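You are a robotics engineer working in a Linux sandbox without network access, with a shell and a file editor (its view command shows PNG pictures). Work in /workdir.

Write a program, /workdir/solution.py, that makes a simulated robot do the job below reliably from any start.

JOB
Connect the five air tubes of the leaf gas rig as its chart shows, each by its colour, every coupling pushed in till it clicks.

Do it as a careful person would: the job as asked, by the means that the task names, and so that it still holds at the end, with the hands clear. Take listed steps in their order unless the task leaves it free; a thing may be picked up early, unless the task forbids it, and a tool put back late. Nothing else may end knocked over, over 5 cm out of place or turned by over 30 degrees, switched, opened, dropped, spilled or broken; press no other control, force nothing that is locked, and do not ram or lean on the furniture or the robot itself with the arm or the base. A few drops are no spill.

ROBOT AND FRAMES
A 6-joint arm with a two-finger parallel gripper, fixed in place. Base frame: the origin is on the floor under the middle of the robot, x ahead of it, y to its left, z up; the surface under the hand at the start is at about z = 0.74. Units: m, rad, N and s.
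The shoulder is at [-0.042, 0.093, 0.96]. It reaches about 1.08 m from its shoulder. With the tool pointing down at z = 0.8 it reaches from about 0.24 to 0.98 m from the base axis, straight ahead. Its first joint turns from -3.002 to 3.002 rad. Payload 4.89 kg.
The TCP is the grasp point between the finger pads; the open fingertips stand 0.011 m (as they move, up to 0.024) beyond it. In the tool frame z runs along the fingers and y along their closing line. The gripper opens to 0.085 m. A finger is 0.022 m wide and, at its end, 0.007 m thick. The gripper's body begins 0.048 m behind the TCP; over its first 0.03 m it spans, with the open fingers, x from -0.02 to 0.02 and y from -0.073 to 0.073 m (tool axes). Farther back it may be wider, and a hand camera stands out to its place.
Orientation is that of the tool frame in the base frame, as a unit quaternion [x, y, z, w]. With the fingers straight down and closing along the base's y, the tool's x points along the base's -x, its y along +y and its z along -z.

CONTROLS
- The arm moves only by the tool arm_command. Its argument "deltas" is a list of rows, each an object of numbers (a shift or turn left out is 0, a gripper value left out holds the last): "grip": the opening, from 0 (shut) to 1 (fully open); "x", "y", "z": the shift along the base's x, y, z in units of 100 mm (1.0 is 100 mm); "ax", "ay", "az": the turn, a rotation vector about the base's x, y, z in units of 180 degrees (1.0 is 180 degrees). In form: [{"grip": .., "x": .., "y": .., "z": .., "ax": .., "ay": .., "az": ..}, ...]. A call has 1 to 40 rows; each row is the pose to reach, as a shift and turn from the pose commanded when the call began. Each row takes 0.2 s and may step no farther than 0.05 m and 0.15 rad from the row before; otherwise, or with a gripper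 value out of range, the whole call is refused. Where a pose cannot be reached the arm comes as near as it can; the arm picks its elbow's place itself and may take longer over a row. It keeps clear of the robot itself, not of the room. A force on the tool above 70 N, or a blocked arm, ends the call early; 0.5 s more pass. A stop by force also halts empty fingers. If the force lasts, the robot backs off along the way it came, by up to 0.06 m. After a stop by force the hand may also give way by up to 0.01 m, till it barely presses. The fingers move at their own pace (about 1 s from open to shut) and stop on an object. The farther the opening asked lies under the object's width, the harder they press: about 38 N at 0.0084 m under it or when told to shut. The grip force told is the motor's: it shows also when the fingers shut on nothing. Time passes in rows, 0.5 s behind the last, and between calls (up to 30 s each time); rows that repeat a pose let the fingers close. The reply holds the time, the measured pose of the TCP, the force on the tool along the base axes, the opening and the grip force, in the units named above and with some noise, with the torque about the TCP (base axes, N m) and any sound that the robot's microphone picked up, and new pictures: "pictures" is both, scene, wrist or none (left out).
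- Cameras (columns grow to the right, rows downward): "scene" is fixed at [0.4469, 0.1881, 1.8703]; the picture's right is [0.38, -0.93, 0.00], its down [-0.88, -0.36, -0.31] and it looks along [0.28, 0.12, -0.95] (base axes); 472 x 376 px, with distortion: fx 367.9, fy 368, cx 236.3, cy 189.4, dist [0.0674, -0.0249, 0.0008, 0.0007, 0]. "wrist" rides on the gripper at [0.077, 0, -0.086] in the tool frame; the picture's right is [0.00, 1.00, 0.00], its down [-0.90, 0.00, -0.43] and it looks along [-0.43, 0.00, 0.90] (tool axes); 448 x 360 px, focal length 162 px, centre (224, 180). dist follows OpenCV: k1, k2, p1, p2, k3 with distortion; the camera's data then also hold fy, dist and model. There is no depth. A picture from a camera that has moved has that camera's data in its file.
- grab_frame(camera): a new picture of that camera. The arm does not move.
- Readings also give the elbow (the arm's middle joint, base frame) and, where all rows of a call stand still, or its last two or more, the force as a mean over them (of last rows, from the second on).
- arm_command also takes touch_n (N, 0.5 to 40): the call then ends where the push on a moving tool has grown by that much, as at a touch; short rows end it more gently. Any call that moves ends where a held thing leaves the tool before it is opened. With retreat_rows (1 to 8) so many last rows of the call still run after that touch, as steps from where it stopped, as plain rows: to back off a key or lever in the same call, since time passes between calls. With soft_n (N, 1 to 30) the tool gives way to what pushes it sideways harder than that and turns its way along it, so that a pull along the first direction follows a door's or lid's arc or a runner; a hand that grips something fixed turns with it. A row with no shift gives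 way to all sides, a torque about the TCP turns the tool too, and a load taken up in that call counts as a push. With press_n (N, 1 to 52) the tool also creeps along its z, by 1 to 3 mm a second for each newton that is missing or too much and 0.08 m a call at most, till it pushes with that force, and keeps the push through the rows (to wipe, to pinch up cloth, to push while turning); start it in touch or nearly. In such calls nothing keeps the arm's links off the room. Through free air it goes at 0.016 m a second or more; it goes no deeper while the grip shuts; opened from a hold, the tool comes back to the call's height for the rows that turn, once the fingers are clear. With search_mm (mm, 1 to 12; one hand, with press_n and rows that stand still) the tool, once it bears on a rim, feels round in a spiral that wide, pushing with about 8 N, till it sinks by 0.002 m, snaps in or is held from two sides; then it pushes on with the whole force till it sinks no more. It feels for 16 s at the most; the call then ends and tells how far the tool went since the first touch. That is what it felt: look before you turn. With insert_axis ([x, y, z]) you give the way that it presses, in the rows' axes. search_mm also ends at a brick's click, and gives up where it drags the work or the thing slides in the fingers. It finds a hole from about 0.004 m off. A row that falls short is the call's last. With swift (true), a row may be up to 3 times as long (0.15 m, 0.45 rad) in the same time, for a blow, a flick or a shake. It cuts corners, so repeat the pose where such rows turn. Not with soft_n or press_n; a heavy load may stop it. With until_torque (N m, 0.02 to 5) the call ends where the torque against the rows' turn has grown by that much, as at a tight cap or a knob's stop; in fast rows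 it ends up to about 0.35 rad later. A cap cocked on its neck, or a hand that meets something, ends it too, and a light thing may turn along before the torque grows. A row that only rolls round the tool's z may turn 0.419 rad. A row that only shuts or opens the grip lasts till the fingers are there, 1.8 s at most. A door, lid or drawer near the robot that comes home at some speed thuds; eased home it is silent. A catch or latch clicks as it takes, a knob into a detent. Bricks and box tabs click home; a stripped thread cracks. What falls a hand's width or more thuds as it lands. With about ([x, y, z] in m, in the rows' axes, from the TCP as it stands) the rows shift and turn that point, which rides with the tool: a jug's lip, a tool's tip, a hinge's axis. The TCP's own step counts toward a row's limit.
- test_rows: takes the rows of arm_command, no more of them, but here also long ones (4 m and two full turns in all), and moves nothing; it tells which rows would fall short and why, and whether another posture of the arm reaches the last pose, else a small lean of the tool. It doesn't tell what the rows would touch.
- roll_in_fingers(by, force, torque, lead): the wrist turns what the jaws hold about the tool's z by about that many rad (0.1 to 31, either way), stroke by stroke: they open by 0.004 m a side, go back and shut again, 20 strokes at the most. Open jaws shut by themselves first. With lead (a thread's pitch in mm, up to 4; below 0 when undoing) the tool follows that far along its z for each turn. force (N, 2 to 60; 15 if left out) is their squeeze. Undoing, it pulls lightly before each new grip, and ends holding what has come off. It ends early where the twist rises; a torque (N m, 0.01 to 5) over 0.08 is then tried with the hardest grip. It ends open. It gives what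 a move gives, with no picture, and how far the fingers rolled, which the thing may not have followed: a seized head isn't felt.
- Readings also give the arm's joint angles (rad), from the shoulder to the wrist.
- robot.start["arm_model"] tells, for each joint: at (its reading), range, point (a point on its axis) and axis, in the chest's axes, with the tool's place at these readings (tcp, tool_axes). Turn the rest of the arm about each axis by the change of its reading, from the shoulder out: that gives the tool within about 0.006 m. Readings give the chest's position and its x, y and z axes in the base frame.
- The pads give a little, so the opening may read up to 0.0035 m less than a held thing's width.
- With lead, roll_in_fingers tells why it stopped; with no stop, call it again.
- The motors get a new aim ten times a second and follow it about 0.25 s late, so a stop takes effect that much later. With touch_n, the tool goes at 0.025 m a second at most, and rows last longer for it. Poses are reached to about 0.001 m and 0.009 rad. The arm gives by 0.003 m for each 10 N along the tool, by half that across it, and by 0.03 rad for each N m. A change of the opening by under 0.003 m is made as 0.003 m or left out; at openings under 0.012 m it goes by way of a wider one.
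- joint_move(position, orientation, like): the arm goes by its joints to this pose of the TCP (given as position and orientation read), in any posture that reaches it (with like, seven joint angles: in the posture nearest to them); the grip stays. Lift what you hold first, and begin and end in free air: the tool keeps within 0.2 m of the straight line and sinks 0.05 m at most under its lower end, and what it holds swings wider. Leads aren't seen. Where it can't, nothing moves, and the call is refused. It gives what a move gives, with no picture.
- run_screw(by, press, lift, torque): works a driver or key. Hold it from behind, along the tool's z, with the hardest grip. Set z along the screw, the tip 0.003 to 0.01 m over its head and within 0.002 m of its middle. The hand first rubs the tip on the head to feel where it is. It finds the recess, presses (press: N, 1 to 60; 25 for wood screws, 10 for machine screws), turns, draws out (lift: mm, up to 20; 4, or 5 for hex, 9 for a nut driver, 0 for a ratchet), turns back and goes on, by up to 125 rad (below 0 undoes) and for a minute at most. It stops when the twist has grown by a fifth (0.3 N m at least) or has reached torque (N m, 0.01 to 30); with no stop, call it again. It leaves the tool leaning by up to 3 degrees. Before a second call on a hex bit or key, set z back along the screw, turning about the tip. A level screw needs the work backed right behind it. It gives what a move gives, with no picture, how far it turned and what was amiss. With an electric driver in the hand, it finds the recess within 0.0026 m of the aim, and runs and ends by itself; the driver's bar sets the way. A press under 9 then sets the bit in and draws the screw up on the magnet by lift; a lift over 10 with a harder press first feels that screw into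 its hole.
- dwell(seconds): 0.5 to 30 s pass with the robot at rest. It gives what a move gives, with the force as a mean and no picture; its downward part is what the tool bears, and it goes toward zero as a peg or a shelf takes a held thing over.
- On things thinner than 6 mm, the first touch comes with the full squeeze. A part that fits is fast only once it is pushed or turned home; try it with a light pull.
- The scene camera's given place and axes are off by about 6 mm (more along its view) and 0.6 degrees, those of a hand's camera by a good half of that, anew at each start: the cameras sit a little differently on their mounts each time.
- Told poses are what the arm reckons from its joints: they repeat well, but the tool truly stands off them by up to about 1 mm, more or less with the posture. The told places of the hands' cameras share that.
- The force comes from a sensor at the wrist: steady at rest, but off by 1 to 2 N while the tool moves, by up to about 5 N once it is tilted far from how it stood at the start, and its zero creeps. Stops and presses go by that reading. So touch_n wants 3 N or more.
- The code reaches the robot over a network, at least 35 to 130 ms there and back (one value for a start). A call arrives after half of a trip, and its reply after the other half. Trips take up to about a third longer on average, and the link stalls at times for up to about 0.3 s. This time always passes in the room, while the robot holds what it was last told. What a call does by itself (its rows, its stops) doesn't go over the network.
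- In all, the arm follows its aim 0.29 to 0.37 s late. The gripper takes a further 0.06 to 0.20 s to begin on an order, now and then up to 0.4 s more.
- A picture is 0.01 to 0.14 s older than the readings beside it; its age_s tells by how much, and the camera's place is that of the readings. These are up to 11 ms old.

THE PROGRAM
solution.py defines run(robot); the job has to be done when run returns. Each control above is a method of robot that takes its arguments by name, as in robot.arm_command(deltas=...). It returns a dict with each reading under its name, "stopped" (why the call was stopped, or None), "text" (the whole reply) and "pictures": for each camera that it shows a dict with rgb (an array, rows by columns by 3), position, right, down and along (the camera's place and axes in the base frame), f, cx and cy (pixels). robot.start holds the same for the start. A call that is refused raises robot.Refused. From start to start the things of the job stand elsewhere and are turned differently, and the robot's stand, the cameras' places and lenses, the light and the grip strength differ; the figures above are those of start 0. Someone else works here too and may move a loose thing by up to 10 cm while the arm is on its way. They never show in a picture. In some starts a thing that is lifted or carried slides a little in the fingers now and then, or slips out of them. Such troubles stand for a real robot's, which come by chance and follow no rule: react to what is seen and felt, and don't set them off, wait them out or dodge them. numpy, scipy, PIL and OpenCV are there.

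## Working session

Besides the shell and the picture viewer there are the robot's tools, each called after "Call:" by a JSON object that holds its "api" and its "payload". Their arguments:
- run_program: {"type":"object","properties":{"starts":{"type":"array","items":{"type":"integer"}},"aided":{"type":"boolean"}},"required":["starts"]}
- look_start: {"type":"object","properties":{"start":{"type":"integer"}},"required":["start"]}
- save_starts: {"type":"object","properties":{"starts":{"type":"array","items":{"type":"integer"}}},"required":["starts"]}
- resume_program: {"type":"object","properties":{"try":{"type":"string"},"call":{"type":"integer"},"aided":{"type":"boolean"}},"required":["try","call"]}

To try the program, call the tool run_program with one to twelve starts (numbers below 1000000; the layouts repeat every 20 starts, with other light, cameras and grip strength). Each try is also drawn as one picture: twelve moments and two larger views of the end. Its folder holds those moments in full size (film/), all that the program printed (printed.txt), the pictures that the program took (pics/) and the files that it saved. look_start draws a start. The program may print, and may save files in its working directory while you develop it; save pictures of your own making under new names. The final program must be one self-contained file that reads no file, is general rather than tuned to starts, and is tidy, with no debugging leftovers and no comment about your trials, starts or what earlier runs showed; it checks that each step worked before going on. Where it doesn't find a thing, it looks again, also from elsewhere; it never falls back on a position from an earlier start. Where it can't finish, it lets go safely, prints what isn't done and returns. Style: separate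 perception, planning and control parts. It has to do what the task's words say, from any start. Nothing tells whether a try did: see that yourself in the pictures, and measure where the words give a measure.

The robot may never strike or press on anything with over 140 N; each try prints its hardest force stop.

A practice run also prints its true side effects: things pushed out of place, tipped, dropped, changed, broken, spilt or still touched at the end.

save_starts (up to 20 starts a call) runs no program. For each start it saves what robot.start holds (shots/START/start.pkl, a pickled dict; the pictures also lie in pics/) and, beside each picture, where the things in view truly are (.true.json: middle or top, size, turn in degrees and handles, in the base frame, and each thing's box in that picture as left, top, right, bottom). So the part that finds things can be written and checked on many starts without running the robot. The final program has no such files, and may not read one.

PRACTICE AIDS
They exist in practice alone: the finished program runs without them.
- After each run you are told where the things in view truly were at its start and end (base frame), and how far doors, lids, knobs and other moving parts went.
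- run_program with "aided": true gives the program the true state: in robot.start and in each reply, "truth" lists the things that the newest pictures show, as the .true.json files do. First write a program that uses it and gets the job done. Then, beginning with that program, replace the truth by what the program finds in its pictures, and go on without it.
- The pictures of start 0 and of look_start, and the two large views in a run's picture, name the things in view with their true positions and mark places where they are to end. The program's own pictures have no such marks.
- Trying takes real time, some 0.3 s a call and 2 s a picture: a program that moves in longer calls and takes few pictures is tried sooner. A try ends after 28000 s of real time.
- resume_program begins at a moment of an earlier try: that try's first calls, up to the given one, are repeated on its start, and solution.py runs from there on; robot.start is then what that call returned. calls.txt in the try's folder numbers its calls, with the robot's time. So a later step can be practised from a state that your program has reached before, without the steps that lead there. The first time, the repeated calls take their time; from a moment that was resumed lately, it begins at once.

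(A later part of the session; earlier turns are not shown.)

View /workdir/v/a.png

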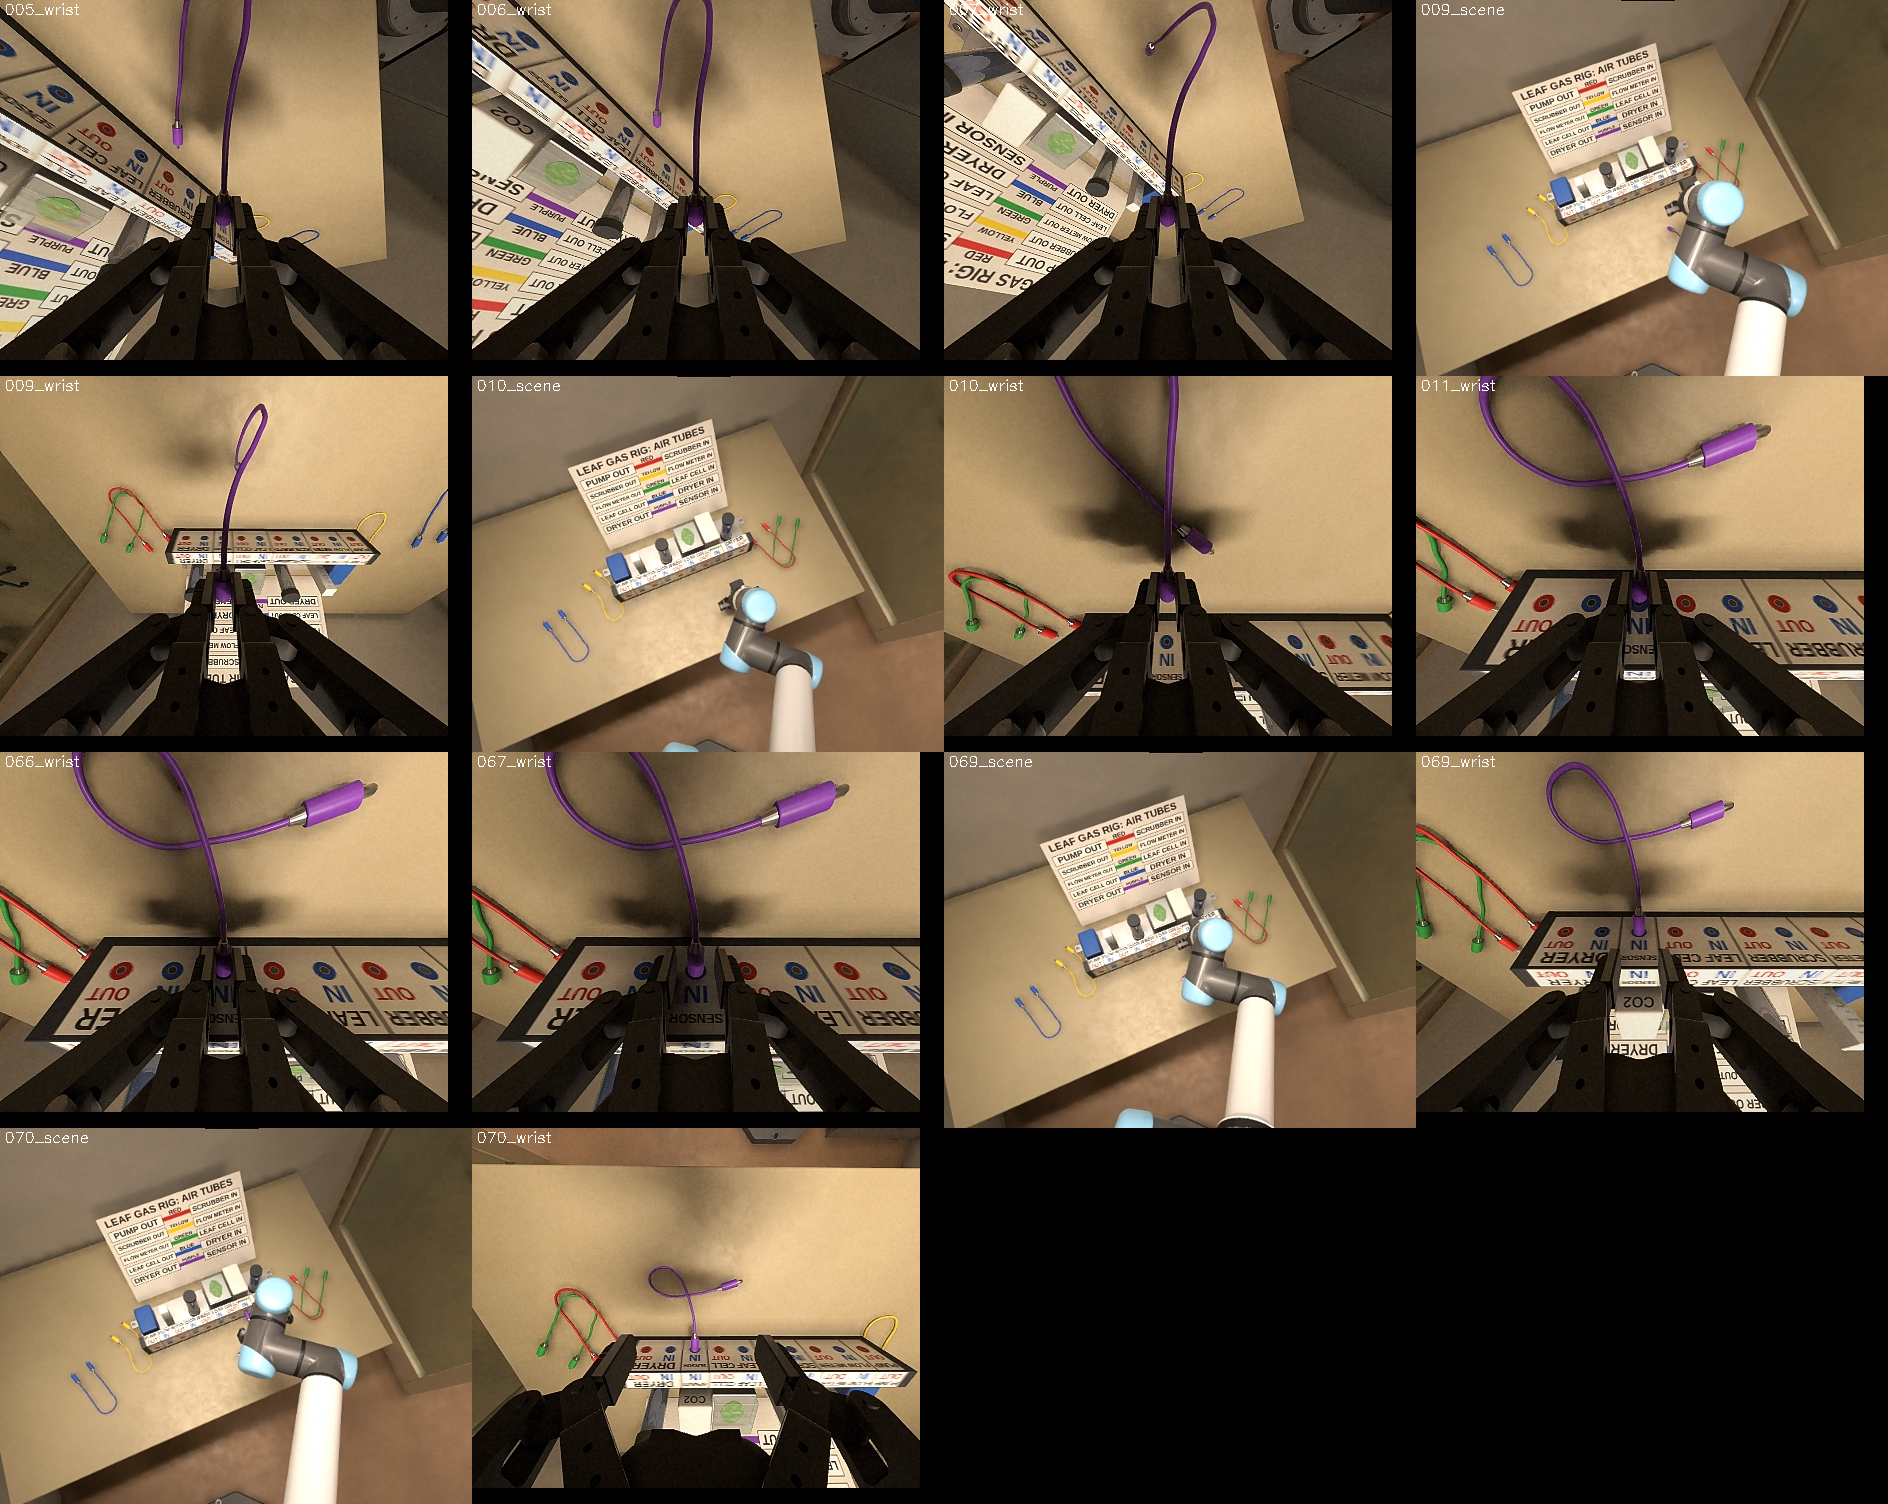

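```bash
cd /workdir; cat > dev/p1.py <<'E'
import pickle,numpy as np,cv2,time,sys
from scipy.spatial.transform import Rotation
PITCH=0.042; PORT_HEIGHT=0.040
OUT=np.array([1,0,1,0,1,0,1,0,0,1],bool)
class View:
    def __init__(s,pic):
        s.rgb=np.asarray(pic['rgb']); s.R=np.array([pic['right'],pic['down'],pic['along']],float).T; s.p=np.array(pic['position'],float)
        s.f=np.array([pic['f'],pic.get('fy',pic['f'])]); s.c=np.array([pic['cx'],pic['cy']])-0.5; s.dist=pic.get('dist')
    def project(s,X):
        c=(X-s.p)@s.R; z=c[...,2:]; n=c[...,:2]/np.maximum(z,1e-3)
        if s.dist is not None:
            n=np.clip(n,-1.2,1.2)
            k1,k2,p1,p2,k3=s.dist; x,y=n[...,0],n[...,1]; r=x*x+y*y; g=1+r*(k1+r*(k2+r*k3))
            n=np.stack([x*g+2*p1*x*y+p2*(r+2*x*x),y*g+p1*(r+2*y*y)+2*p2*x*y],-1)
        return np.where(z>1e-3,n*s.f+s.c,-1e4)
    def sample(s,im,X):
        uv=s.project(X).astype(np.float32)
        return cv2.remap(im,uv[...,0],uv[...,1],cv2.INTER_LINEAR)
def marks(v):
    lg=np.log(cv2.GaussianBlur(v.rgb.astype(np.float32),(0,0),0.6)+20)
    red=lg[...,0]-lg[...,1]; blue=lg[...,2]-lg[...,0]
    hp=lambda a: a-cv2.medianBlur(np.clip(a*100+128,0,255).astype(np.uint8),21)/np.float32(100)+1.28
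    return np.clip(hp(red)/0.25,0,1),np.clip(hp(blue)/0.35,0,1)
def coarse(v,z=0.78,step=0.005):
    xs=np.arange(-0.2,1.3,step); ys=np.arange(-1.0,1.2,step)
    X=np.stack(list(np.meshgrid(xs,ys,indexing='ij'))+[np.full((len(xs),len(ys)),z)],-1)
    r,b=marks(v); s=v.sample((r-b).astype(np.float32),X)
    s=cv2.GaussianBlur(s,(0,0),0.8)
    pos=np.clip(s,-1,0.35); neg=np.clip(-s,-1,0.35)
    m=40; pos,neg=[np.pad(a,m) for a in (pos,neg)]
    best=[]
    for yaw in np.radians(np.arange(0,360,1.5)):
        d=np.array([np.sin(yaw),-np.cos(yaw)]); acc=[0,0]
        for k in range(10):
            i,j=np.round(d*(k-4.5)*PITCH/step).astype(int)+m
            acc[int(OUT[k])]=acc[int(OUT[k])]+(pos if OUT[k] else neg)[i:i+len(xs),j:j+len(ys)]
        sc=np.minimum(*acc)+0.25*(acc[0]+acc[1])
        i,j=np.unravel_index(sc.argmax(),sc.shape); best.append((sc[i,j]/(7.5*.35),xs[i],ys[j],np.degrees(yaw)))
    best.sort(reverse=True)
    sec=[b for b in best if abs((b[3]-best[0][3]+180)%360-180)>12][0]
    return best[0],sec
if __name__=='__main__':
  for i in map(int,sys.argv[1:]):
    s=pickle.load(open(f'shots/{i}/start.pkl','rb')); t=time.time()
    print(i,[np.round(x,2).tolist() for c in ('scene','wrist') for x in coarse(View(s['pictures'][c]))],round(time.time()-t,1))
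E
python3 dev/p1.py $(seq 0 19)
```

```text
0 [[0.9, 0.73, 0.38, 45.0], [0.56, 0.64, 0.47, 225.0], [0.92, 0.73, 0.36, 43.5], [0.71, 0.63, 0.45, 226.5]] 0.3
1 [[1.0, 0.63, 0.55, 49.5], [0.74, 0.6, 0.55, 217.5], [0.66, 0.77, 0.52, 331.5], [0.63, 0.62, 0.48, 55.5]] 0.2
2 [[1.0, 0.69, 0.52, 39.0], [0.82, 0.61, 0.62, 217.5], [0.65, 0.66, 0.5, 46.5], [0.61, 0.81, 0.33, 213.0]] 0.2
3 [[1.0, 0.69, 0.48, 48.0], [0.69, 0.6, 0.56, 226.5], [0.64, 0.69, 0.47, 46.5], [0.61, 0.71, 0.5, 33.0]] 0.2
4 [[1.0, 0.75, 0.47, 45.0], [0.76, 0.66, 0.56, 223.5], [0.81, 0.73, 0.44, 45.0], [0.66, 0.64, 0.53, 226.5]] 0.2
5 [[1.0, 0.7, 0.38, 40.5], [0.81, 0.62, 0.48, 217.5], [0.98, 0.66, 0.37, 45.0], [0.64, 0.57, 0.46, 223.5]] 0.2
6 [[1.0, 0.69, 0.34, 46.5], [0.67, 0.61, 0.43, 219.0], [1.0, 0.69, 0.33, 43.5], [0.67, 0.61, 0.42, 223.5]] 0.2
7 [[1.0, 0.62, 0.53, 48.0], [0.7, 0.53, 0.61, 231.0], [0.65, 0.81, 0.32, 226.5], [0.63, 0.62, 0.47, 43.5]] 0.2
8 [[1.0, 0.63, 0.38, 46.5], [0.66, 0.54, 0.46, 223.5], [0.62, 0.63, 0.4, 45.0], [0.57, 0.96, 0.35, 129.0]] 0.2
9 [[1.0, 0.55, 0.41, 42.0], [0.82, 0.48, 0.49, 225.0], [0.8, 0.55, 0.41, 46.5], [0.59, 0.51, 0.45, 232.5]] 0.2
10 [[1.0, 0.64, 0.41, 46.5], [0.68, 0.56, 0.49, 226.5], [0.8, 0.65, 0.43, 46.5], [0.62, 0.82, 0.52, 321.0]] 0.2
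11 [[1.0, 0.58, 0.43, 43.5], [0.67, 0.5, 0.52, 226.5], [1.0, 0.59, 0.44, 43.5], [0.71, 0.5, 0.53, 231.0]] 0.2
12 [[1.0, 0.63, 0.47, 42.0], [0.82, 0.57, 0.56, 225.0], [0.85, 0.62, 0.47, 46.5], [0.65, 0.48, 0.64, 225.0]] 0.2
13 [[1.0, 0.57, 0.46, 46.5], [0.68, 0.48, 0.54, 226.5], [0.93, 0.59, 0.44, 45.0], [0.65, 0.5, 0.53, 225.0]] 0.3
14 [[1.0, 0.55, 0.51, 51.0], [0.67, 0.45, 0.61, 231.0], [0.73, 0.55, 0.48, 43.5], [0.63, 0.47, 0.57, 222.0]] 0.2
15 [[0.76, 0.66, 0.36, 45.0], [0.52, 0.87, 0.37, 142.5], [0.66, 0.66, 0.37, 43.5], [0.56, 0.89, 0.27, 109.5]] 0.2
16 [[1.0, 0.64, 0.41, 42.0], [0.83, 0.56, 0.49, 226.5], [1.0, 0.63, 0.41, 46.5], [0.63, 0.54, 0.49, 226.5]] 0.3
17 [[0.9, 0.62, 0.32, 45.0], [0.73, 0.53, 0.42, 223.5], [1.0, 0.58, 0.3, 46.5], [0.68, 0.49, 0.4, 225.0]] 0.2
18 [[1.0, 0.53, 0.46, 43.5], [0.67, 0.44, 0.55, 226.5], [1.0, 0.51, 0.44, 46.5], [0.63, 0.42, 0.53, 226.5]] 0.2
19 [[0.98, 0.53, 0.47, 45.0], [0.63, 0.44, 0.56, 225.0], [0.98, 0.51, 0.44, 46.5], [0.75, 0.42, 0.53, 226.5]] 0.2
```

Call:
{"api": "save_starts", "payload": {"starts": [20,21,22,23,24,25,26,27,28,29,30,31,32,33,34,35,36,37,38,39]}}

```text
shots/20: start.pkl, pics/000_scene.true.json, pics/000_wrist.true.json
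shots/21: start.pkl, pics/000_scene.true.json, pics/000_wrist.true.json
shots/22: start.pkl, pics/000_scene.true.json, pics/000_wrist.true.json
shots/23: start.pkl, pics/000_scene.true.json, pics/000_wrist.true.json
shots/24: start.pkl, pics/000_scene.true.json, pics/000_wrist.true.json
shots/25: start.pkl, pics/000_scene.true.json, pics/000_wrist.true.json
shots/26: start.pkl, pics/000_scene.true.json, pics/000_wrist.true.json
shots/27: start.pkl, pics/000_scene.true.json, pics/000_wrist.true.json
shots/28: start.pkl, pics/000_scene.true.json, pics/000_wrist.true.json
shots/29: start.pkl, pics/000_scene.true.json, pics/000_wrist.true.json
shots/30: start.pkl, pics/000_scene.true.json, pics/000_wrist.true.json
shots/31: start.pkl, pics/000_scene.true.json, pics/000_wrist.true.json
shots/32: start.pkl, pics/000_scene.true.json, pics/000_wrist.true.json
shots/33: start.pkl, pics/000_scene.true.json, pics/000_wrist.true.json
shots/34: start.pkl, pics/000_scene.true.json, pics/000_wrist.true.json
shots/35: start.pkl, pics/000_scene.true.json, pics/000_wrist.true.json
shots/36: start.pkl, pics/000_scene.true.json, pics/000_wrist.true.json
shots/37: start.pkl, pics/000_scene.true.json, pics/000_wrist.true.json
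shots/38: start.pkl, pics/000_scene.true.json, pics/000_wrist.true.json
shots/39: start.pkl, pics/000_scene.true.json, pics/000_wrist.true.json
```

```bash
cd /workdir; sed -i 's/pos=np.clip(s,-1,0.35); neg=np.clip(-s,-1,0.35)/pos=np.where(s>0,0.4*np.tanh(s\/0.4),s); neg=np.where(s<0,0.4*np.tanh(-s\/0.4),-s)/; s/7.5\*.35/7.5*.4/' dev/p1.py; python3 dev/p1.py $(seq 0 39) | sed 's/\], \[/ | /g'; python3 - <<'E'
import pickle,json
for i in (0,20,1,21,2,22):
    s=pickle.load(open(f'/workdir/shots/{i}/start.pkl','rb'))
    t=json.load(open(f'/workdir/shots/{i}/pics/000_scene.true.json'))['things']
    print(i,s['position'],s['pictures']['scene']['position'],[x['centre'] for x in t if x['name']=='blue coupling'])
E
```

```text
0 [[0.68, 0.73, 0.38, 45.0 | 0.45, 0.91, 0.26, 352.5 | 0.77, 0.73, 0.36, 45.0 | 0.61, 0.64, 0.45, 226.5]] 0.3
1 [[0.97, 0.63, 0.52, 45.0 | 0.63, 0.6, 0.55, 217.5 | 0.62, 0.62, 0.48, 46.5 | 0.54, 0.7, 0.45, 69.0]] 0.3
2 [[0.97, 0.68, 0.51, 45.0 | 0.73, 0.61, 0.62, 217.5 | 0.62, 0.65, 0.51, 43.5 | 0.54, 0.82, 0.33, 219.0]] 0.3
3 [[0.95, 0.69, 0.47, 45.0 | 0.64, 0.6, 0.56, 226.5 | 0.61, 0.69, 0.48, 46.5 | 0.49, 0.71, 0.5, 33.0]] 0.2
4 [[0.81, 0.75, 0.47, 45.0 | 0.61, 0.66, 0.56, 223.5 | 0.62, 0.73, 0.44, 45.0 | 0.51, 0.64, 0.53, 226.5]] 0.3
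5 [[0.96, 0.67, 0.37, 45.0 | 0.75, 0.59, 0.46, 226.5 | 0.78, 0.66, 0.37, 45.0 | 0.52, 0.57, 0.46, 225.0]] 0.3
6 [[0.96, 0.69, 0.29, 43.5 | 0.62, 0.61, 0.37, 223.5 | 0.85, 0.69, 0.33, 45.0 | 0.59, 0.6, 0.42, 223.5]] 0.3
7 [[0.97, 0.62, 0.47, 45.0 | 0.63, 0.53, 0.56, 223.5 | 0.61, 0.62, 0.47, 46.5 | 0.53, 0.81, 0.31, 232.5]] 0.2
8 [[0.91, 0.63, 0.38, 43.5 | 0.58, 0.54, 0.47, 223.5 | 0.49, 0.96, 0.35, 130.5 | 0.48, 0.63, 0.4, 45.0]] 0.2
9 [[0.93, 0.54, 0.41, 45.0 | 0.73, 0.49, 0.5, 223.5 | 0.75, 0.54, 0.41, 45.0 | 0.49, 0.51, 0.45, 232.5]] 0.2
10 [[0.95, 0.65, 0.4, 45.0 | 0.63, 0.56, 0.49, 225.0 | 0.72, 0.65, 0.43, 46.5 | 0.5, 0.82, 0.53, 318.0]] 0.2
11 [[0.94, 0.58, 0.44, 45.0 | 0.6, 0.49, 0.54, 225.0 | 0.86, 0.59, 0.44, 45.0 | 0.61, 0.5, 0.53, 223.5]] 0.3
12 [[0.96, 0.63, 0.47, 45.0 | 0.74, 0.58, 0.56, 225.0 | 0.81, 0.62, 0.47, 45.0 | 0.6, 0.47, 0.63, 222.0]] 0.3
13 [[0.88, 0.57, 0.45, 45.0 | 0.57, 0.48, 0.54, 226.5 | 0.7, 0.59, 0.44, 45.0 | 0.49, 0.49, 0.53, 225.0]] 0.2
14 [[0.97, 0.54, 0.48, 46.5 | 0.58, 0.45, 0.61, 228.0 | 0.55, 0.55, 0.48, 45.0 | 0.47, 0.47, 0.57, 222.0]] 0.2
15 [[0.59, 0.66, 0.36, 45.0 | 0.41, 0.87, 0.37, 139.5 | 0.51, 0.66, 0.37, 45.0 | 0.45, 0.89, 0.27, 109.5]] 0.2
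16 [[0.94, 0.64, 0.4, 45.0 | 0.79, 0.56, 0.49, 223.5 | 0.85, 0.62, 0.41, 46.5 | 0.55, 0.53, 0.5, 225.0]] 0.3
17 [[0.69, 0.62, 0.32, 45.0 | 0.57, 0.52, 0.42, 225.0 | 0.91, 0.58, 0.3, 45.0 | 0.6, 0.49, 0.39, 225.0]] 0.2
18 [[0.95, 0.53, 0.47, 45.0 | 0.62, 0.44, 0.56, 226.5 | 0.83, 0.51, 0.44, 45.0 | 0.53, 0.42, 0.53, 225.0]] 0.3
19 [[0.75, 0.53, 0.47, 45.0 | 0.52, 0.44, 0.56, 225.0 | 0.74, 0.51, 0.44, 45.0 | 0.58, 0.42, 0.53, 226.5]] 0.3
20 [[0.95, 0.73, 0.35, 45.0 | 0.57, 0.58, 0.51, 225.0 | 0.75, 0.73, 0.37, 46.5 | 0.57, 0.85, 0.26, 190.5]] 0.3
21 [[0.9, 0.63, 0.47, 45.0 | 0.77, 0.57, 0.56, 226.5 | 0.6, 0.62, 0.48, 46.5 | 0.47, 0.79, 0.39, 150.0]] 0.3
22 [[0.92, 0.64, 0.51, 43.5 | 0.72, 0.59, 0.6, 223.5 | 0.7, 0.66, 0.52, 45.0 | 0.53, 0.57, 0.6, 226.5]] 0.3
23 [[0.96, 0.69, 0.5, 45.0 | 0.64, 0.61, 0.58, 226.5 | 0.62, 0.69, 0.48, 43.5 | 0.5, 0.54, 0.62, 231.0]] 0.3
24 [[0.97, 0.73, 0.45, 45.0 | 0.6, 0.64, 0.53, 226.5 | 0.76, 0.72, 0.44, 45.0 | 0.52, 0.69, 0.47, 232.5]] 0.3
25 [[0.95, 0.65, 0.41, 45.0 | 0.65, 0.56, 0.5, 226.5 | 0.85, 0.65, 0.38, 45.0 | 0.6, 0.56, 0.47, 225.0]] 0.3
26 [[0.95, 0.68, 0.33, 45.0 | 0.63, 0.59, 0.42, 225.0 | 0.78, 0.69, 0.33, 45.0 | 0.54, 0.66, 0.37, 235.5]] 0.3
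27 [[0.96, 0.61, 0.45, 43.5 | 0.6, 0.52, 0.58, 225.0 | 0.55, 0.84, 0.46, 358.5 | 0.52, 0.62, 0.47, 42.0]] 0.2
28 [[0.92, 0.62, 0.43, 45.0 | 0.6, 0.53, 0.52, 226.5 | 0.89, 0.61, 0.41, 45.0 | 0.58, 0.52, 0.5, 225.0]] 0.3
29 [[0.96, 0.53, 0.43, 45.0 | 0.61, 0.44, 0.54, 223.5 | 0.59, 0.55, 0.41, 45.0 | 0.46, 1.01, 0.63, 117.0]] 0.3
30 [[0.9, 0.66, 0.42, 45.0 | 0.59, 0.57, 0.51, 225.0 | 0.9, 0.65, 0.44, 45.0 | 0.59, 0.56, 0.53, 223.5]] 0.3
31 [[0.55, 0.61, 0.45, 45.0 | 0.4, 0.81, 0.46, 165.0 | 0.82, 0.58, 0.44, 45.0 | 0.53, 0.49, 0.53, 226.5]] 0.3
32 [[0.94, 0.64, 0.47, 45.0 | 0.74, 0.59, 0.56, 223.5 | 0.55, 0.62, 0.47, 45.0 | 0.47, 0.65, 0.58, 219.0]] 0.2
33 [[0.95, 0.58, 0.45, 45.0 | 0.62, 0.49, 0.53, 226.5 | 0.81, 0.59, 0.44, 45.0 | 0.53, 0.5, 0.53, 225.0]] 0.3
34 [[0.96, 0.55, 0.46, 43.5 | 0.58, 0.53, 0.49, 217.5 | 0.54, 0.55, 0.47, 43.5 | 0.5, 0.73, 0.33, 109.5]] 0.3
35 [[0.96, 0.64, 0.36, 45.0 | 0.6, 0.55, 0.45, 226.5 | 0.9, 0.65, 0.38, 45.0 | 0.6, 0.56, 0.47, 225.0]] 0.3
36 [[0.92, 0.66, 0.4, 45.0 | 0.77, 0.57, 0.49, 223.5 | 0.92, 0.61, 0.41, 45.0 | 0.64, 0.53, 0.5, 223.5]] 0.3
37 [[0.55, 0.59, 0.29, 45.0 | 0.47, 0.74, 0.4, 120.0 | 0.8, 0.58, 0.29, 45.0 | 0.56, 0.49, 0.38, 225.0]] 0.2
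38 [[0.79, 0.52, 0.49, 45.0 | 0.61, 0.43, 0.58, 225.0 | 0.7, 0.51, 0.44, 45.0 | 0.53, 0.43, 0.53, 223.5]] 0.3
39 [[0.93, 0.5, 0.43, 46.5 | 0.68, 0.41, 0.52, 225.0 | 0.61, 0.52, 0.44, 45.0 | 0.43, 0.42, 0.54, 225.0]] 0.2
0 [0.302, 0.4646, 1.0492] [0.4469 0.1881 1.8703] [[0.414, 0.698, 0.746], [0.463, 0.675, 0.746]]
20 [0.6167, -0.1094, 1.0804] [ 0.8916 -0.5679  1.2716] [[0.414, 0.698, 0.746], [0.463, 0.675, 0.746]]
1 [0.4363, -0.0881, 1.08] [ 0.5879 -0.5618  1.2672] [[0.264, 0.698, 0.746], [0.297, 0.655, 0.746]]
21 [0.5564, -0.0671, 1.1263] [-0.3328  0.6205  1.2209] [[0.264, 0.698, 0.746], [0.297, 0.655, 0.746]]
2 [0.5977, 0.0274, 1.094] [-0.6257  0.3101  1.4382] [[0.437, 0.883, 0.746], [0.485, 0.857, 0.746]]
22 [0.2521, 0.5004, 1.1282] [-0.2968  0.5582  1.2443] [[0.437, 0.883, 0.746], [0.485, 0.857, 0.746]]
```

```bash
cd /workdir; mkdir -p src; cat > src/00_head.py <<'E'
"""Connect the five air tubes of the leaf gas rig.

Perception finds the port panel, calibrates the wrist camera on its rings and measures
the couplings and tubes.  Planning chooses views and grasps that the arm can reach and
that keep clear of the rig.  Control picks each coupling up and pushes it in till it clicks.

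Places are in the rig's frame unless named otherwise: its origin is on the table under the
middle of the panel's face, x points into the panel, y to the left and z up.
"""
from dataclasses import dataclass, replace

import cv2
import numpy as np
from scipy.optimize import least_squares
from scipy.spatial.transform import Rotation

# The rig: its ports from left to right, and what its chart says.
PORTS = ("PUMP OUT", "FLOW METER IN", "FLOW METER OUT", "SCRUBBER IN", "SCRUBBER OUT",
         "LEAF CELL IN", "LEAF CELL OUT", "SENSOR IN", "DRYER IN", "DRYER OUT")
CHART = {"red": ("PUMP OUT", "SCRUBBER IN"),
         "yellow": ("SCRUBBER OUT", "FLOW METER IN"),
         "green": ("FLOW METER OUT", "LEAF CELL IN"),
         "blue": ("LEAF CELL OUT", "DRYER IN"),
         "purple": ("DRYER OUT", "SENSOR IN")}
COLOURS = tuple(CHART)
RED_RING = np.array([name.endswith("OUT") for name in PORTS])

TABLE_Z = 0.74
PORT_PITCH = 0.042
PORT_HEIGHT = 0.040
RING_RADIUS = 0.009
PORT_PLACES = np.array([[0.0, (4.5 - k) * PORT_PITCH, PORT_HEIGHT] for k in range(len(PORTS))])
# Boxes (lower and upper corner) round the panel and round the devices behind it.
RIG_BOXES = np.array([[[0.0, -0.224, 0.0], [0.032, 0.224, 0.090]],
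                      [[0.032, -0.235, 0.0], [0.125, 0.235, 0.135]]])

# A coupling: steel nozzle, coloured sleeve, steel ferrule.
SLEEVE_RADIUS = 0.0065
SLEEVE_LENGTH = 0.025
NOZZLE_LENGTH = 0.0095
TUBE_RADIUS = 0.002

# The hand, in the tool's frame.
MAX_OPENING = 0.085
FINGER_REACH = 0.024
FINGER_HALF_WIDTH = 0.011
CAMERA_IN_TOOL = np.array([0.077, 0.0, -0.086])

UP = np.array([0.0, 0.0, 1.0])


def turn_about(axis, angle):
    return Rotation.from_rotvec(np.asarray(axis, float) * angle).as_matrix()


def level(heading):
    """The level unit vector with this heading."""
    return np.array([np.cos(heading), np.sin(heading), 0.0])


def wrap(angle):
    return (angle + np.pi) % (2 * np.pi) - np.pi


@dataclass(frozen=True)
class Frame:
    """An upright frame, given in the robot's base frame."""
    origin: np.ndarray
    yaw: float

    @property
    def axes(self):
        return turn_about(UP, self.yaw)

    def to_base(self, points):
        return points @ self.axes.T + self.origin

    def from_base(self, points):
        return (points - self.origin) @ self.axes


BASE = Frame(np.zeros(3), 0.0)


@dataclass(frozen=True)
class Pose:
    """A pose of the hand: where its shut fingertips are, and how it is turned.

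    The fingers close across the heading, with the camera behind them.  Tilt swings the
    fingertips forward from straight down, and roll swings them to the left.
    """
    tip: np.ndarray
    heading: float = 0.0
    tilt: float = 0.0
    roll: float = 0.0

    @property
    def axes(self):
        turn = Rotation.from_euler("ZXY", [self.heading, self.roll, -self.tilt])
        return turn.as_matrix() @ np.diag([-1.0, 1.0, -1.0])

    @property
    def tcp(self):
        return self.tip - FINGER_REACH * self.axes[:, 2]

    def shifted(self, shift):
        return replace(self, tip=self.tip + shift)

    def at_height(self, height):
        return replace(self, tip=np.array([self.tip[0], self.tip[1], height]))

    def towards(self, other, part):
        mine = np.r_[self.tip, self.heading, self.tilt, self.roll]
        mixed = mine + part * (np.r_[other.tip, other.heading, other.tilt, other.roll] - mine)
        return Pose(mixed[:3], *mixed[3:])

    @staticmethod
    def of_tool(tcp, axes):
        heading, roll, pitch = Rotation.from_matrix(axes @ np.diag([-1.0, 1.0, -1.0])).as_euler("ZXY")
        return Pose(tcp + FINGER_REACH * axes[:, 2], heading, -pitch, roll)


E
cat > src/10_panel.py <<'E'
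# ======================================================================================
# Perception: cameras and the panel
# ======================================================================================

class View:
    """A picture with its camera, placed in a frame.

    The mount is the camera's shift and turn from its told place, in its own axes.
    """

    def __init__(self, picture, frame=BASE, mount=np.zeros(6)):
        self.rgb = np.ascontiguousarray(picture["rgb"])
        told = np.array([picture["right"], picture["down"], picture["along"]], float).T
        self.position = frame.from_base(np.asarray(picture["position"]) + told @ mount[:3])
        self.axes = frame.axes.T @ told @ turn_about(mount[3:], 1.0)
        self.focal = np.array([picture["f"], picture.get("fy", picture["f"])])
        self.centre = np.array([picture["cx"], picture["cy"]]) - 0.5
        self.distortion = picture.get("dist")

    def project(self, points):
        local = (points - self.position) @ self.axes
        flat = local[..., :2] / np.maximum(local[..., 2:], 1e-3)
        if self.distortion is not None:
            k1, k2, p1, p2, k3 = (list(self.distortion) + [0.0])[:5]
            x, y = np.moveaxis(np.clip(flat, -1.2, 1.2), -1, 0)
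            r2 = x * x + y * y
            gain = 1 + r2 * (k1 + r2 * (k2 + r2 * k3))
            flat = np.stack([x * gain + 2 * p1 * x * y + p2 * (r2 + 2 * x * x),
                             y * gain + p1 * (r2 + 2 * y * y) + 2 * p2 * x * y], -1)
        return np.where(local[..., 2:] > 1e-3, flat * self.focal + self.centre, -1e4)

    def sample(self, image, points, outside=0.0):
        """The image's values where an array of points (two or more axes) is seen."""
        pixels = self.project(points).astype(np.float32)
        rows = pixels.reshape(-1, pixels.shape[-2], 2)
        values = cv2.remap(image, rows[..., 0], rows[..., 1], cv2.INTER_LINEAR,
                           borderValue=(outside,) * 4)
        return values.reshape(pixels.shape[:-1] + image.shape[2:])


def grid(xs, ys, zs):
    """All points with these coordinates; axes of length one are dropped."""
    return np.squeeze(np.stack(np.meshgrid(xs, ys, zs, indexing="ij"), -1))


def red_minus_blue(rgb):
    """Near +1 on small red marks and near -1 on small blue ones."""
    log = np.log(cv2.GaussianBlur(rgb.astype(np.float32), (0, 0), 0.6) + 20)

    def stands_out(channel, full):
        ground = cv2.medianBlur(np.clip(channel * 100 + 128, 0, 255).astype(np.uint8), 21)
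        return np.clip((channel - (ground.astype(np.float32) - 128) / 100) / full, 0, 1)

    return stands_out(log[..., 0] - log[..., 1], 0.25) - stands_out(log[..., 2] - log[..., 0], 0.35)


def spot_panel(picture, near=None):
    """Look for the row of red and blue rings.  Gives a score up to 1 and the rig's rough frame."""
    step, margin = 0.005, 40
    middle, span = (np.zeros(3), 1.2) if near is None else (near.origin, 0.35)
    xs, ys = (np.arange(c - span, c + span, step) for c in middle[:2])
    view = View(picture)
    marks = view.sample(red_minus_blue(view.rgb), grid(xs, ys, TABLE_Z + PORT_HEIGHT))
    marks = cv2.GaussianBlur(marks, (0, 0), 0.8) / 0.4
    votes = {red: np.pad(np.where(m > 0, np.tanh(m), m), margin)
             for red, m in ((True, marks), (False, -marks))}
    yaws = np.radians(np.arange(0, 360, 1.5))
    if near is not None:
        yaws = near.yaw + np.radians(np.arange(-15, 15, 0.5))
    best = (-np.inf, None)
    for yaw in yaws:
        sums = {True: 0.0, False: 0.0}
        cells = np.round(PORT_PLACES @ turn_about(UP, yaw).T / step).astype(int) + margin
        for (i, j, _), red in zip(cells, RED_RING):
            sums[red] = sums[red] + votes[red][i:i + len(xs), j:j + len(ys)]
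        score = (np.minimum(sums[True], sums[False]) + (sums[True] + sums[False]) / 4) / 7.5
        i, j = np.unravel_index(score.argmax(), score.shape)
        if score[i, j] > best[0]:
            best = (score[i, j], Frame(np.array([xs[i], ys[j], TABLE_Z]), wrap(yaw)))
    return best


def find_rings(view, slack):
    """Pixels of the ring centres, by port number, up to slack from where the view expects them."""
    step, half = 0.0005, 23
    radius = np.hypot(*np.mgrid[-half:half + 1, -half:half + 1]) * step
    template = np.clip((radius - RING_RADIUS) / 0.002 + 0.5, 0, 1).astype(np.float32)
    reach = int(slack / step) + 8
    offsets = np.arange(-half - reach, half + reach + 1) * step
    grey = view.rgb.astype(np.float32) @ np.float32([0.3, 0.6, 0.1])
    patches = [view.sample(grey, grid(0.0, y + offsets, z + offsets)) for _, y, z in PORT_PLACES]
    matches = np.array([cv2.matchTemplate(p, template, cv2.TM_CCOEFF_NORMED) for p in patches])
    together = (np.clip(matches, 0, 1) ** 4).sum(0)[7:-7, 7:-7]
    ci, cj = np.unravel_index(together.argmax(), together.shape)
    found = {}
    for port, match in enumerate(matches):
        window = match[ci + 1:ci + 14, cj + 1:cj + 14]
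        i, j = np.add(np.unravel_index(window.argmax(), window.shape), (ci + 1, cj + 1))
        if match[i, j] < 0.8 or match[i, j] < match[i - 1:i + 2, j - 1:j + 2].max():
            continue
        fine = [(a - c) / (2 * (a - 2 * b + c) - 1e-9)
                for a, b, c in (match[i - 1:i + 2, j], match[i, j - 1:j + 2])]
        offset = (np.array([i, j]) + fine - reach) * step
        found[port] = view.project(PORT_PLACES[port] + np.r_[0.0, offset])
    return found


def fit_panel(sightings, rig, mount):
    """Fit the rig's frame and the wrist camera's mount to rings seen in several pictures.

    Gives the frame, the mount and the median misfit in pixels.
    """
    def misfit(x):
        frame = Frame(x[:3], x[3])
        return np.concatenate([
            (View(picture, frame, x[4:]).project(PORT_PLACES[list(rings)]) - list(rings.values())).ravel()
            for picture, rings in sightings])

    def cost(x):
        priors = np.r_[(x[2] - TABLE_Z) / 0.003, x[4:7] / 0.004, x[7:] / 0.007]
        return np.r_[misfit(x) / 0.25, priors]

    x = least_squares(cost, np.r_[rig.origin, rig.yaw, mount], loss="soft_l1", x_scale=0.01).x
    return Frame(x[:3], x[3]), x[4:], np.median(np.abs(misfit(x)))


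E
cat > src/30_kin.py <<'E'
# ======================================================================================
# Planning
# ======================================================================================

class Arm:
    """The arm's kinematics, to tell which poses it reaches in the posture that it starts in."""

    def __init__(self, start):
        model = start["arm_model"]
        used = [i for i, (low, high) in enumerate(model["range"]) if high > low]
        chest, chest_axes = np.array(start["chest position"]), np.array(start["chest axes"]).T
        self.rest = np.array(model["at"])[used]
        self.limits = np.array(model["range"])[used]
        self.points = np.array(model["point"])[used] @ chest_axes.T + chest
        axes = np.array(model["axis"])[used] @ chest_axes.T
        self.joint_axes = axes / np.linalg.norm(axes, axis=1, keepdims=True)
        self.crosses = np.array([np.cross(np.eye(3), axis) for axis in self.joint_axes])
        self.tcp = np.array(start["position"])
        self.tool_axes = Rotation.from_quat(start["orientation"]).as_matrix()
        self.rest_heading = Pose.of_tool(self.tcp, self.tool_axes).heading

    def bearing(self, point):
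        """The first joint's angle that brings the upright hand over a point of the base frame."""
        aside = (self.tcp - self.points[0]) @ self.joint_axes[1]
        way = (point - self.points[0])[:2]
        return np.arctan2(way[1], way[0]) - np.arcsin(aside / max(np.linalg.norm(way), 0.2))

    def last_joint(self, pose, frame):
        """About where the last joint stands, without folding its angle into one turn."""
        swing = self.bearing(frame.to_base(pose.tip)) - self.bearing(self.tcp)
        return self.rest[-1] + swing - (pose.heading + frame.yaw - self.rest_heading)

    def unwound(self, pose, frame):
        """The same pose, with the heading taken in the turn that the last joint can reach."""
        angle = self.last_joint(pose, frame)
        return replace(pose, heading=pose.heading + angle - wrap(angle))

    def forward(self, joints):
        turn, shift, points, axes = np.eye(3), np.zeros(3), [], []
        for angle, point, axis, cross in zip(joints - self.rest, self.points, self.joint_axes, self.crosses):
            points.append(turn @ point + shift)
            axes.append(turn @ axis)
            turn = turn @ (np.eye(3) + np.sin(angle) * cross + (1 - np.cos(angle)) * cross @ cross)
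            shift = points[-1] - turn @ point
        tcp, axes = turn @ self.tcp + shift, np.array(axes)
        return tcp, turn @ self.tool_axes, np.c_[np.cross(axes, tcp - points), axes].T

    def reaches(self, pose, frame, least_elbow=0.30):
        target, target_axes = frame.to_base(pose.tcp), frame.axes @ pose.axes
        joints = self.rest.copy()
        joints[0] += self.bearing(target) - self.bearing(self.tcp)
        joints[-1] = self.last_joint(pose, frame)
        for _ in range(25):
            tcp, axes, jacobian = self.forward(joints)
            error = np.r_[target - tcp, Rotation.from_matrix(target_axes @ axes.T).as_rotvec()]
            if np.abs(error).max() < 5e-4:
                inside = (joints > self.limits[:, 0] + 0.06) & (joints < self.limits[:, 1] - 0.06)
                return bool(inside.all() and least_elbow < joints[2] < 2.6)
            step = np.linalg.solve(jacobian.T @ jacobian + 1e-4 * np.eye(6), jacobian.T @ error)
            joints += step * min(1.0, 0.5 / np.abs(step).max())
        return False


E
cat > src/50_hand.py <<'E'
# ======================================================================================
# Control
# ======================================================================================

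class Hand:
    """Moves the hand along straight lines and keeps track of the pose that is commanded."""

    def __init__(self, robot, arm):
        self.robot, self.arm = robot, arm
        self.frame = BASE
        self.reply = robot.start
        self.pose = self.measured(self.arm.rest_heading)

    def measured(self, near_heading=None):
        axes = self.frame.axes.T @ Rotation.from_quat(self.reply["orientation"]).as_matrix()
        pose = Pose.of_tool(self.frame.from_base(np.array(self.reply["position"])), axes)
        near = self.pose.heading if near_heading is None else near_heading
        return replace(pose, heading=near + wrap(pose.heading - near))

    def use_frame(self, frame):
        self.pose = replace(self.pose, tip=frame.from_base(self.frame.to_base(self.pose.tip)),
                            heading=self.pose.heading + self.frame.yaw - frame.yaw)
        self.frame = frame

    @property
    def opening(self):
        return self.reply["grip_width"]

    @property
    def force(self):
        return np.array(self.reply.get("mean force") or self.reply["force"]) @ self.frame.axes

    def row(self, pose, opening):
        shift = self.frame.axes @ (pose.tcp - self.pose.tcp) * 10
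        turn = self.frame.axes @ Rotation.from_matrix(pose.axes @ self.pose.axes.T).as_rotvec() / np.pi
        row = dict(zip(("x", "y", "z", "ax", "ay", "az"), np.r_[shift, turn].tolist()))
        if opening is not None:
            row["grip"] = opening / MAX_OPENING
        return row

    def line(self, start, end, speed):
        """One pose for each row from start to end, easing in and out."""
        turn = np.linalg.norm([end.heading - start.heading, end.tilt - start.tilt, end.roll - start.roll])
        length = np.linalg.norm(end.tip - start.tip) + FINGER_REACH * turn
        rows = max(length / (0.2 * speed), turn / 0.12)
        if rows <= 1:
            return [end]
        count = int(np.ceil(rows)) + 2
        pace = np.minimum(np.minimum(np.arange(1, count + 1), np.arange(count, 0, -1)), 3)
        return [start.towards(end, part) for part in np.cumsum(pace) / pace.sum()]

    def move(self, *waypoints, speed=0.2, opening=None, rest=0, pictures=None, **options):
        """Go through the waypoints, then stand for some rows.  Tells whether nothing stopped it."""
        path = []
        for pose in waypoints:
            path += self.line(path[-1] if path else self.pose, pose, speed)
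        path += [path[-1] if path else self.pose] * rest
        while path:
            count = 1
            while count < min(len(path), 40) and abs(path[count].heading - self.pose.heading) < 2.6:
                count += 1
            part, path = path[:count], path[count:]
            if pictures and not path:
                options["pictures"] = pictures
            self.reply = self.robot.arm_command(deltas=[self.row(p, opening) for p in part], **options)
            if self.reply["stopped"]:
                self.pose = self.measured(self.pose.towards(part[-1], 0.5).heading)
                return False
            self.pose = part[-1]
        if rest and not options.keys() - {"pictures"} and np.linalg.norm(self.force) < 3:
            self.pose = self.pose.towards(self.measured(), 0.5)
        return True

    def picture(self, camera="wrist"):
        pictures = self.reply.get("pictures") or {}
        if camera not in pictures:
            pictures = self.robot.grab_frame(camera=camera)["pictures"]
        return pictures[camera]


E
cat > dev/rec.py <<'E'


# ---- development recorder ----
import pickle as _pk, traceback as _tb
class _Rec:
    def __init__(s, robot):
        s._r=robot; s.start=robot.start; s.Refused=robot.Refused; s.log=[('start',{},robot.start)]; s.n=0
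    def __getattr__(s, name):
        fn=getattr(s._r,name)
        def call(**kw):
            rep=fn(**kw); s.n+=1
            k={a:b for a,b in kw.items() if a!='deltas'}
            s.log.append((name,k,rep))
            if rep.get('stopped') or rep.get('heard'): print(f'   [call {s.n} t={rep.get("t")}] stopped:',(rep.get('stopped') or '')[:110],'| heard:',rep.get('heard'))
            return rep
        return call
_NOTES=[]
_REC=[None]
def note(tag,**kw):
    _NOTES.append((tag,len(_REC[0].log)-1,kw))
_run=run
def run(robot):
    r=_Rec(robot); _REC[0]=r
    try: _run(r)
    finally:
        _pk.dump((r.log,_plain(_NOTES)),open('log.pkl','wb'))
def _plain(x):
    if isinstance(x,(list,tuple)): return [_plain(a) for a in x]
    if isinstance(x,dict): return {k:_plain(v) for k,v in x.items()}
    if hasattr(x,'__dataclass_fields__'): return {k:_plain(getattr(x,k)) for k in x.__dataclass_fields__}
    return x
E
cat > dev/collect.py <<'E'
def run(robot):
    arm=Arm(robot.start); hand=Hand(robot,arm)
    sc,rig=spot_panel(robot.start['pictures']['scene']); print('coarse',sc,rig)
    hand.use_frame(rig); R=np.radians
    hand.move(Pose(np.array([-0.15,0,0.20]),0,R(30)),rest=2,pictures='wrist')
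    pic=hand.picture(); sc,rig=spot_panel(pic,rig); print('near',sc,rig)
    mount=np.zeros(6); rings=find_rings(View(pic,rig),0.03); S=[(pic,rings)]
    rig,mount,e=fit_panel(S,rig,mount); print(len(rings),rig,mount.round(4),e)
    for x,y,z,h,t in [(-0.09,0.10,0.08,-35,35),(-0.06,0.10,0.07,0,18),(-0.07,0.0,0.12,40,0),(-0.07,0.0,0.12,-40,0),(-0.06,-0.10,0.07,0,18),(-0.09,-0.10,0.08,35,35)]:
        hand.use_frame(rig); p=Pose(np.array([x,y,z]),R(h),R(t)); assert arm.reaches(p,rig)
        hand.move(p,rest=2,pictures='wrist'); pic=hand.picture()
        rings=find_rings(View(pic,rig,mount),0.008); S.append((pic,rings))
        rig,mount,e=fit_panel(S,rig,mount); print(list(rings),rig.origin.round(4),round(np.degrees(rig.yaw),2),mount.round(4),round(e,3))
    hand.use_frame(rig); note('cal',rig=rig,mount=mount)
    truth={}
    for y in (-0.25,0.25):
        p=Pose(np.array([-0.08,y,0.28]),0,0)
        while not arm.reaches(p,rig): p=p.shifted(np.array([-0.01,0.01,0]))
        hand.move(p,rest=2,pictures='wrist'); note('survey')
        for t in hand.reply['truth']:
            if t['name'].endswith('tube'): truth[t['name']]=rig.from_base(np.array(t['centre']))
    for name in ('yellow tube','purple tube','red tube'):
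        c=truth[name]
        for dy in (0.05,-0.05):
            p=Pose(np.array([c[0]+0.06,c[1]+dy,0.13 if c[0]<-0.06 else 0.15]),0,0)
            while not arm.reaches(p,rig): p=p.shifted(np.array([-0.01,0.01,0]))
            hand.move(p,rest=2,pictures='wrist'); note('top',name=name)
E
cat src/00_head.py src/10_panel.py src/30_kin.py src/50_hand.py dev/collect.py dev/rec.py > solution.py
```

```text
(no output)
```

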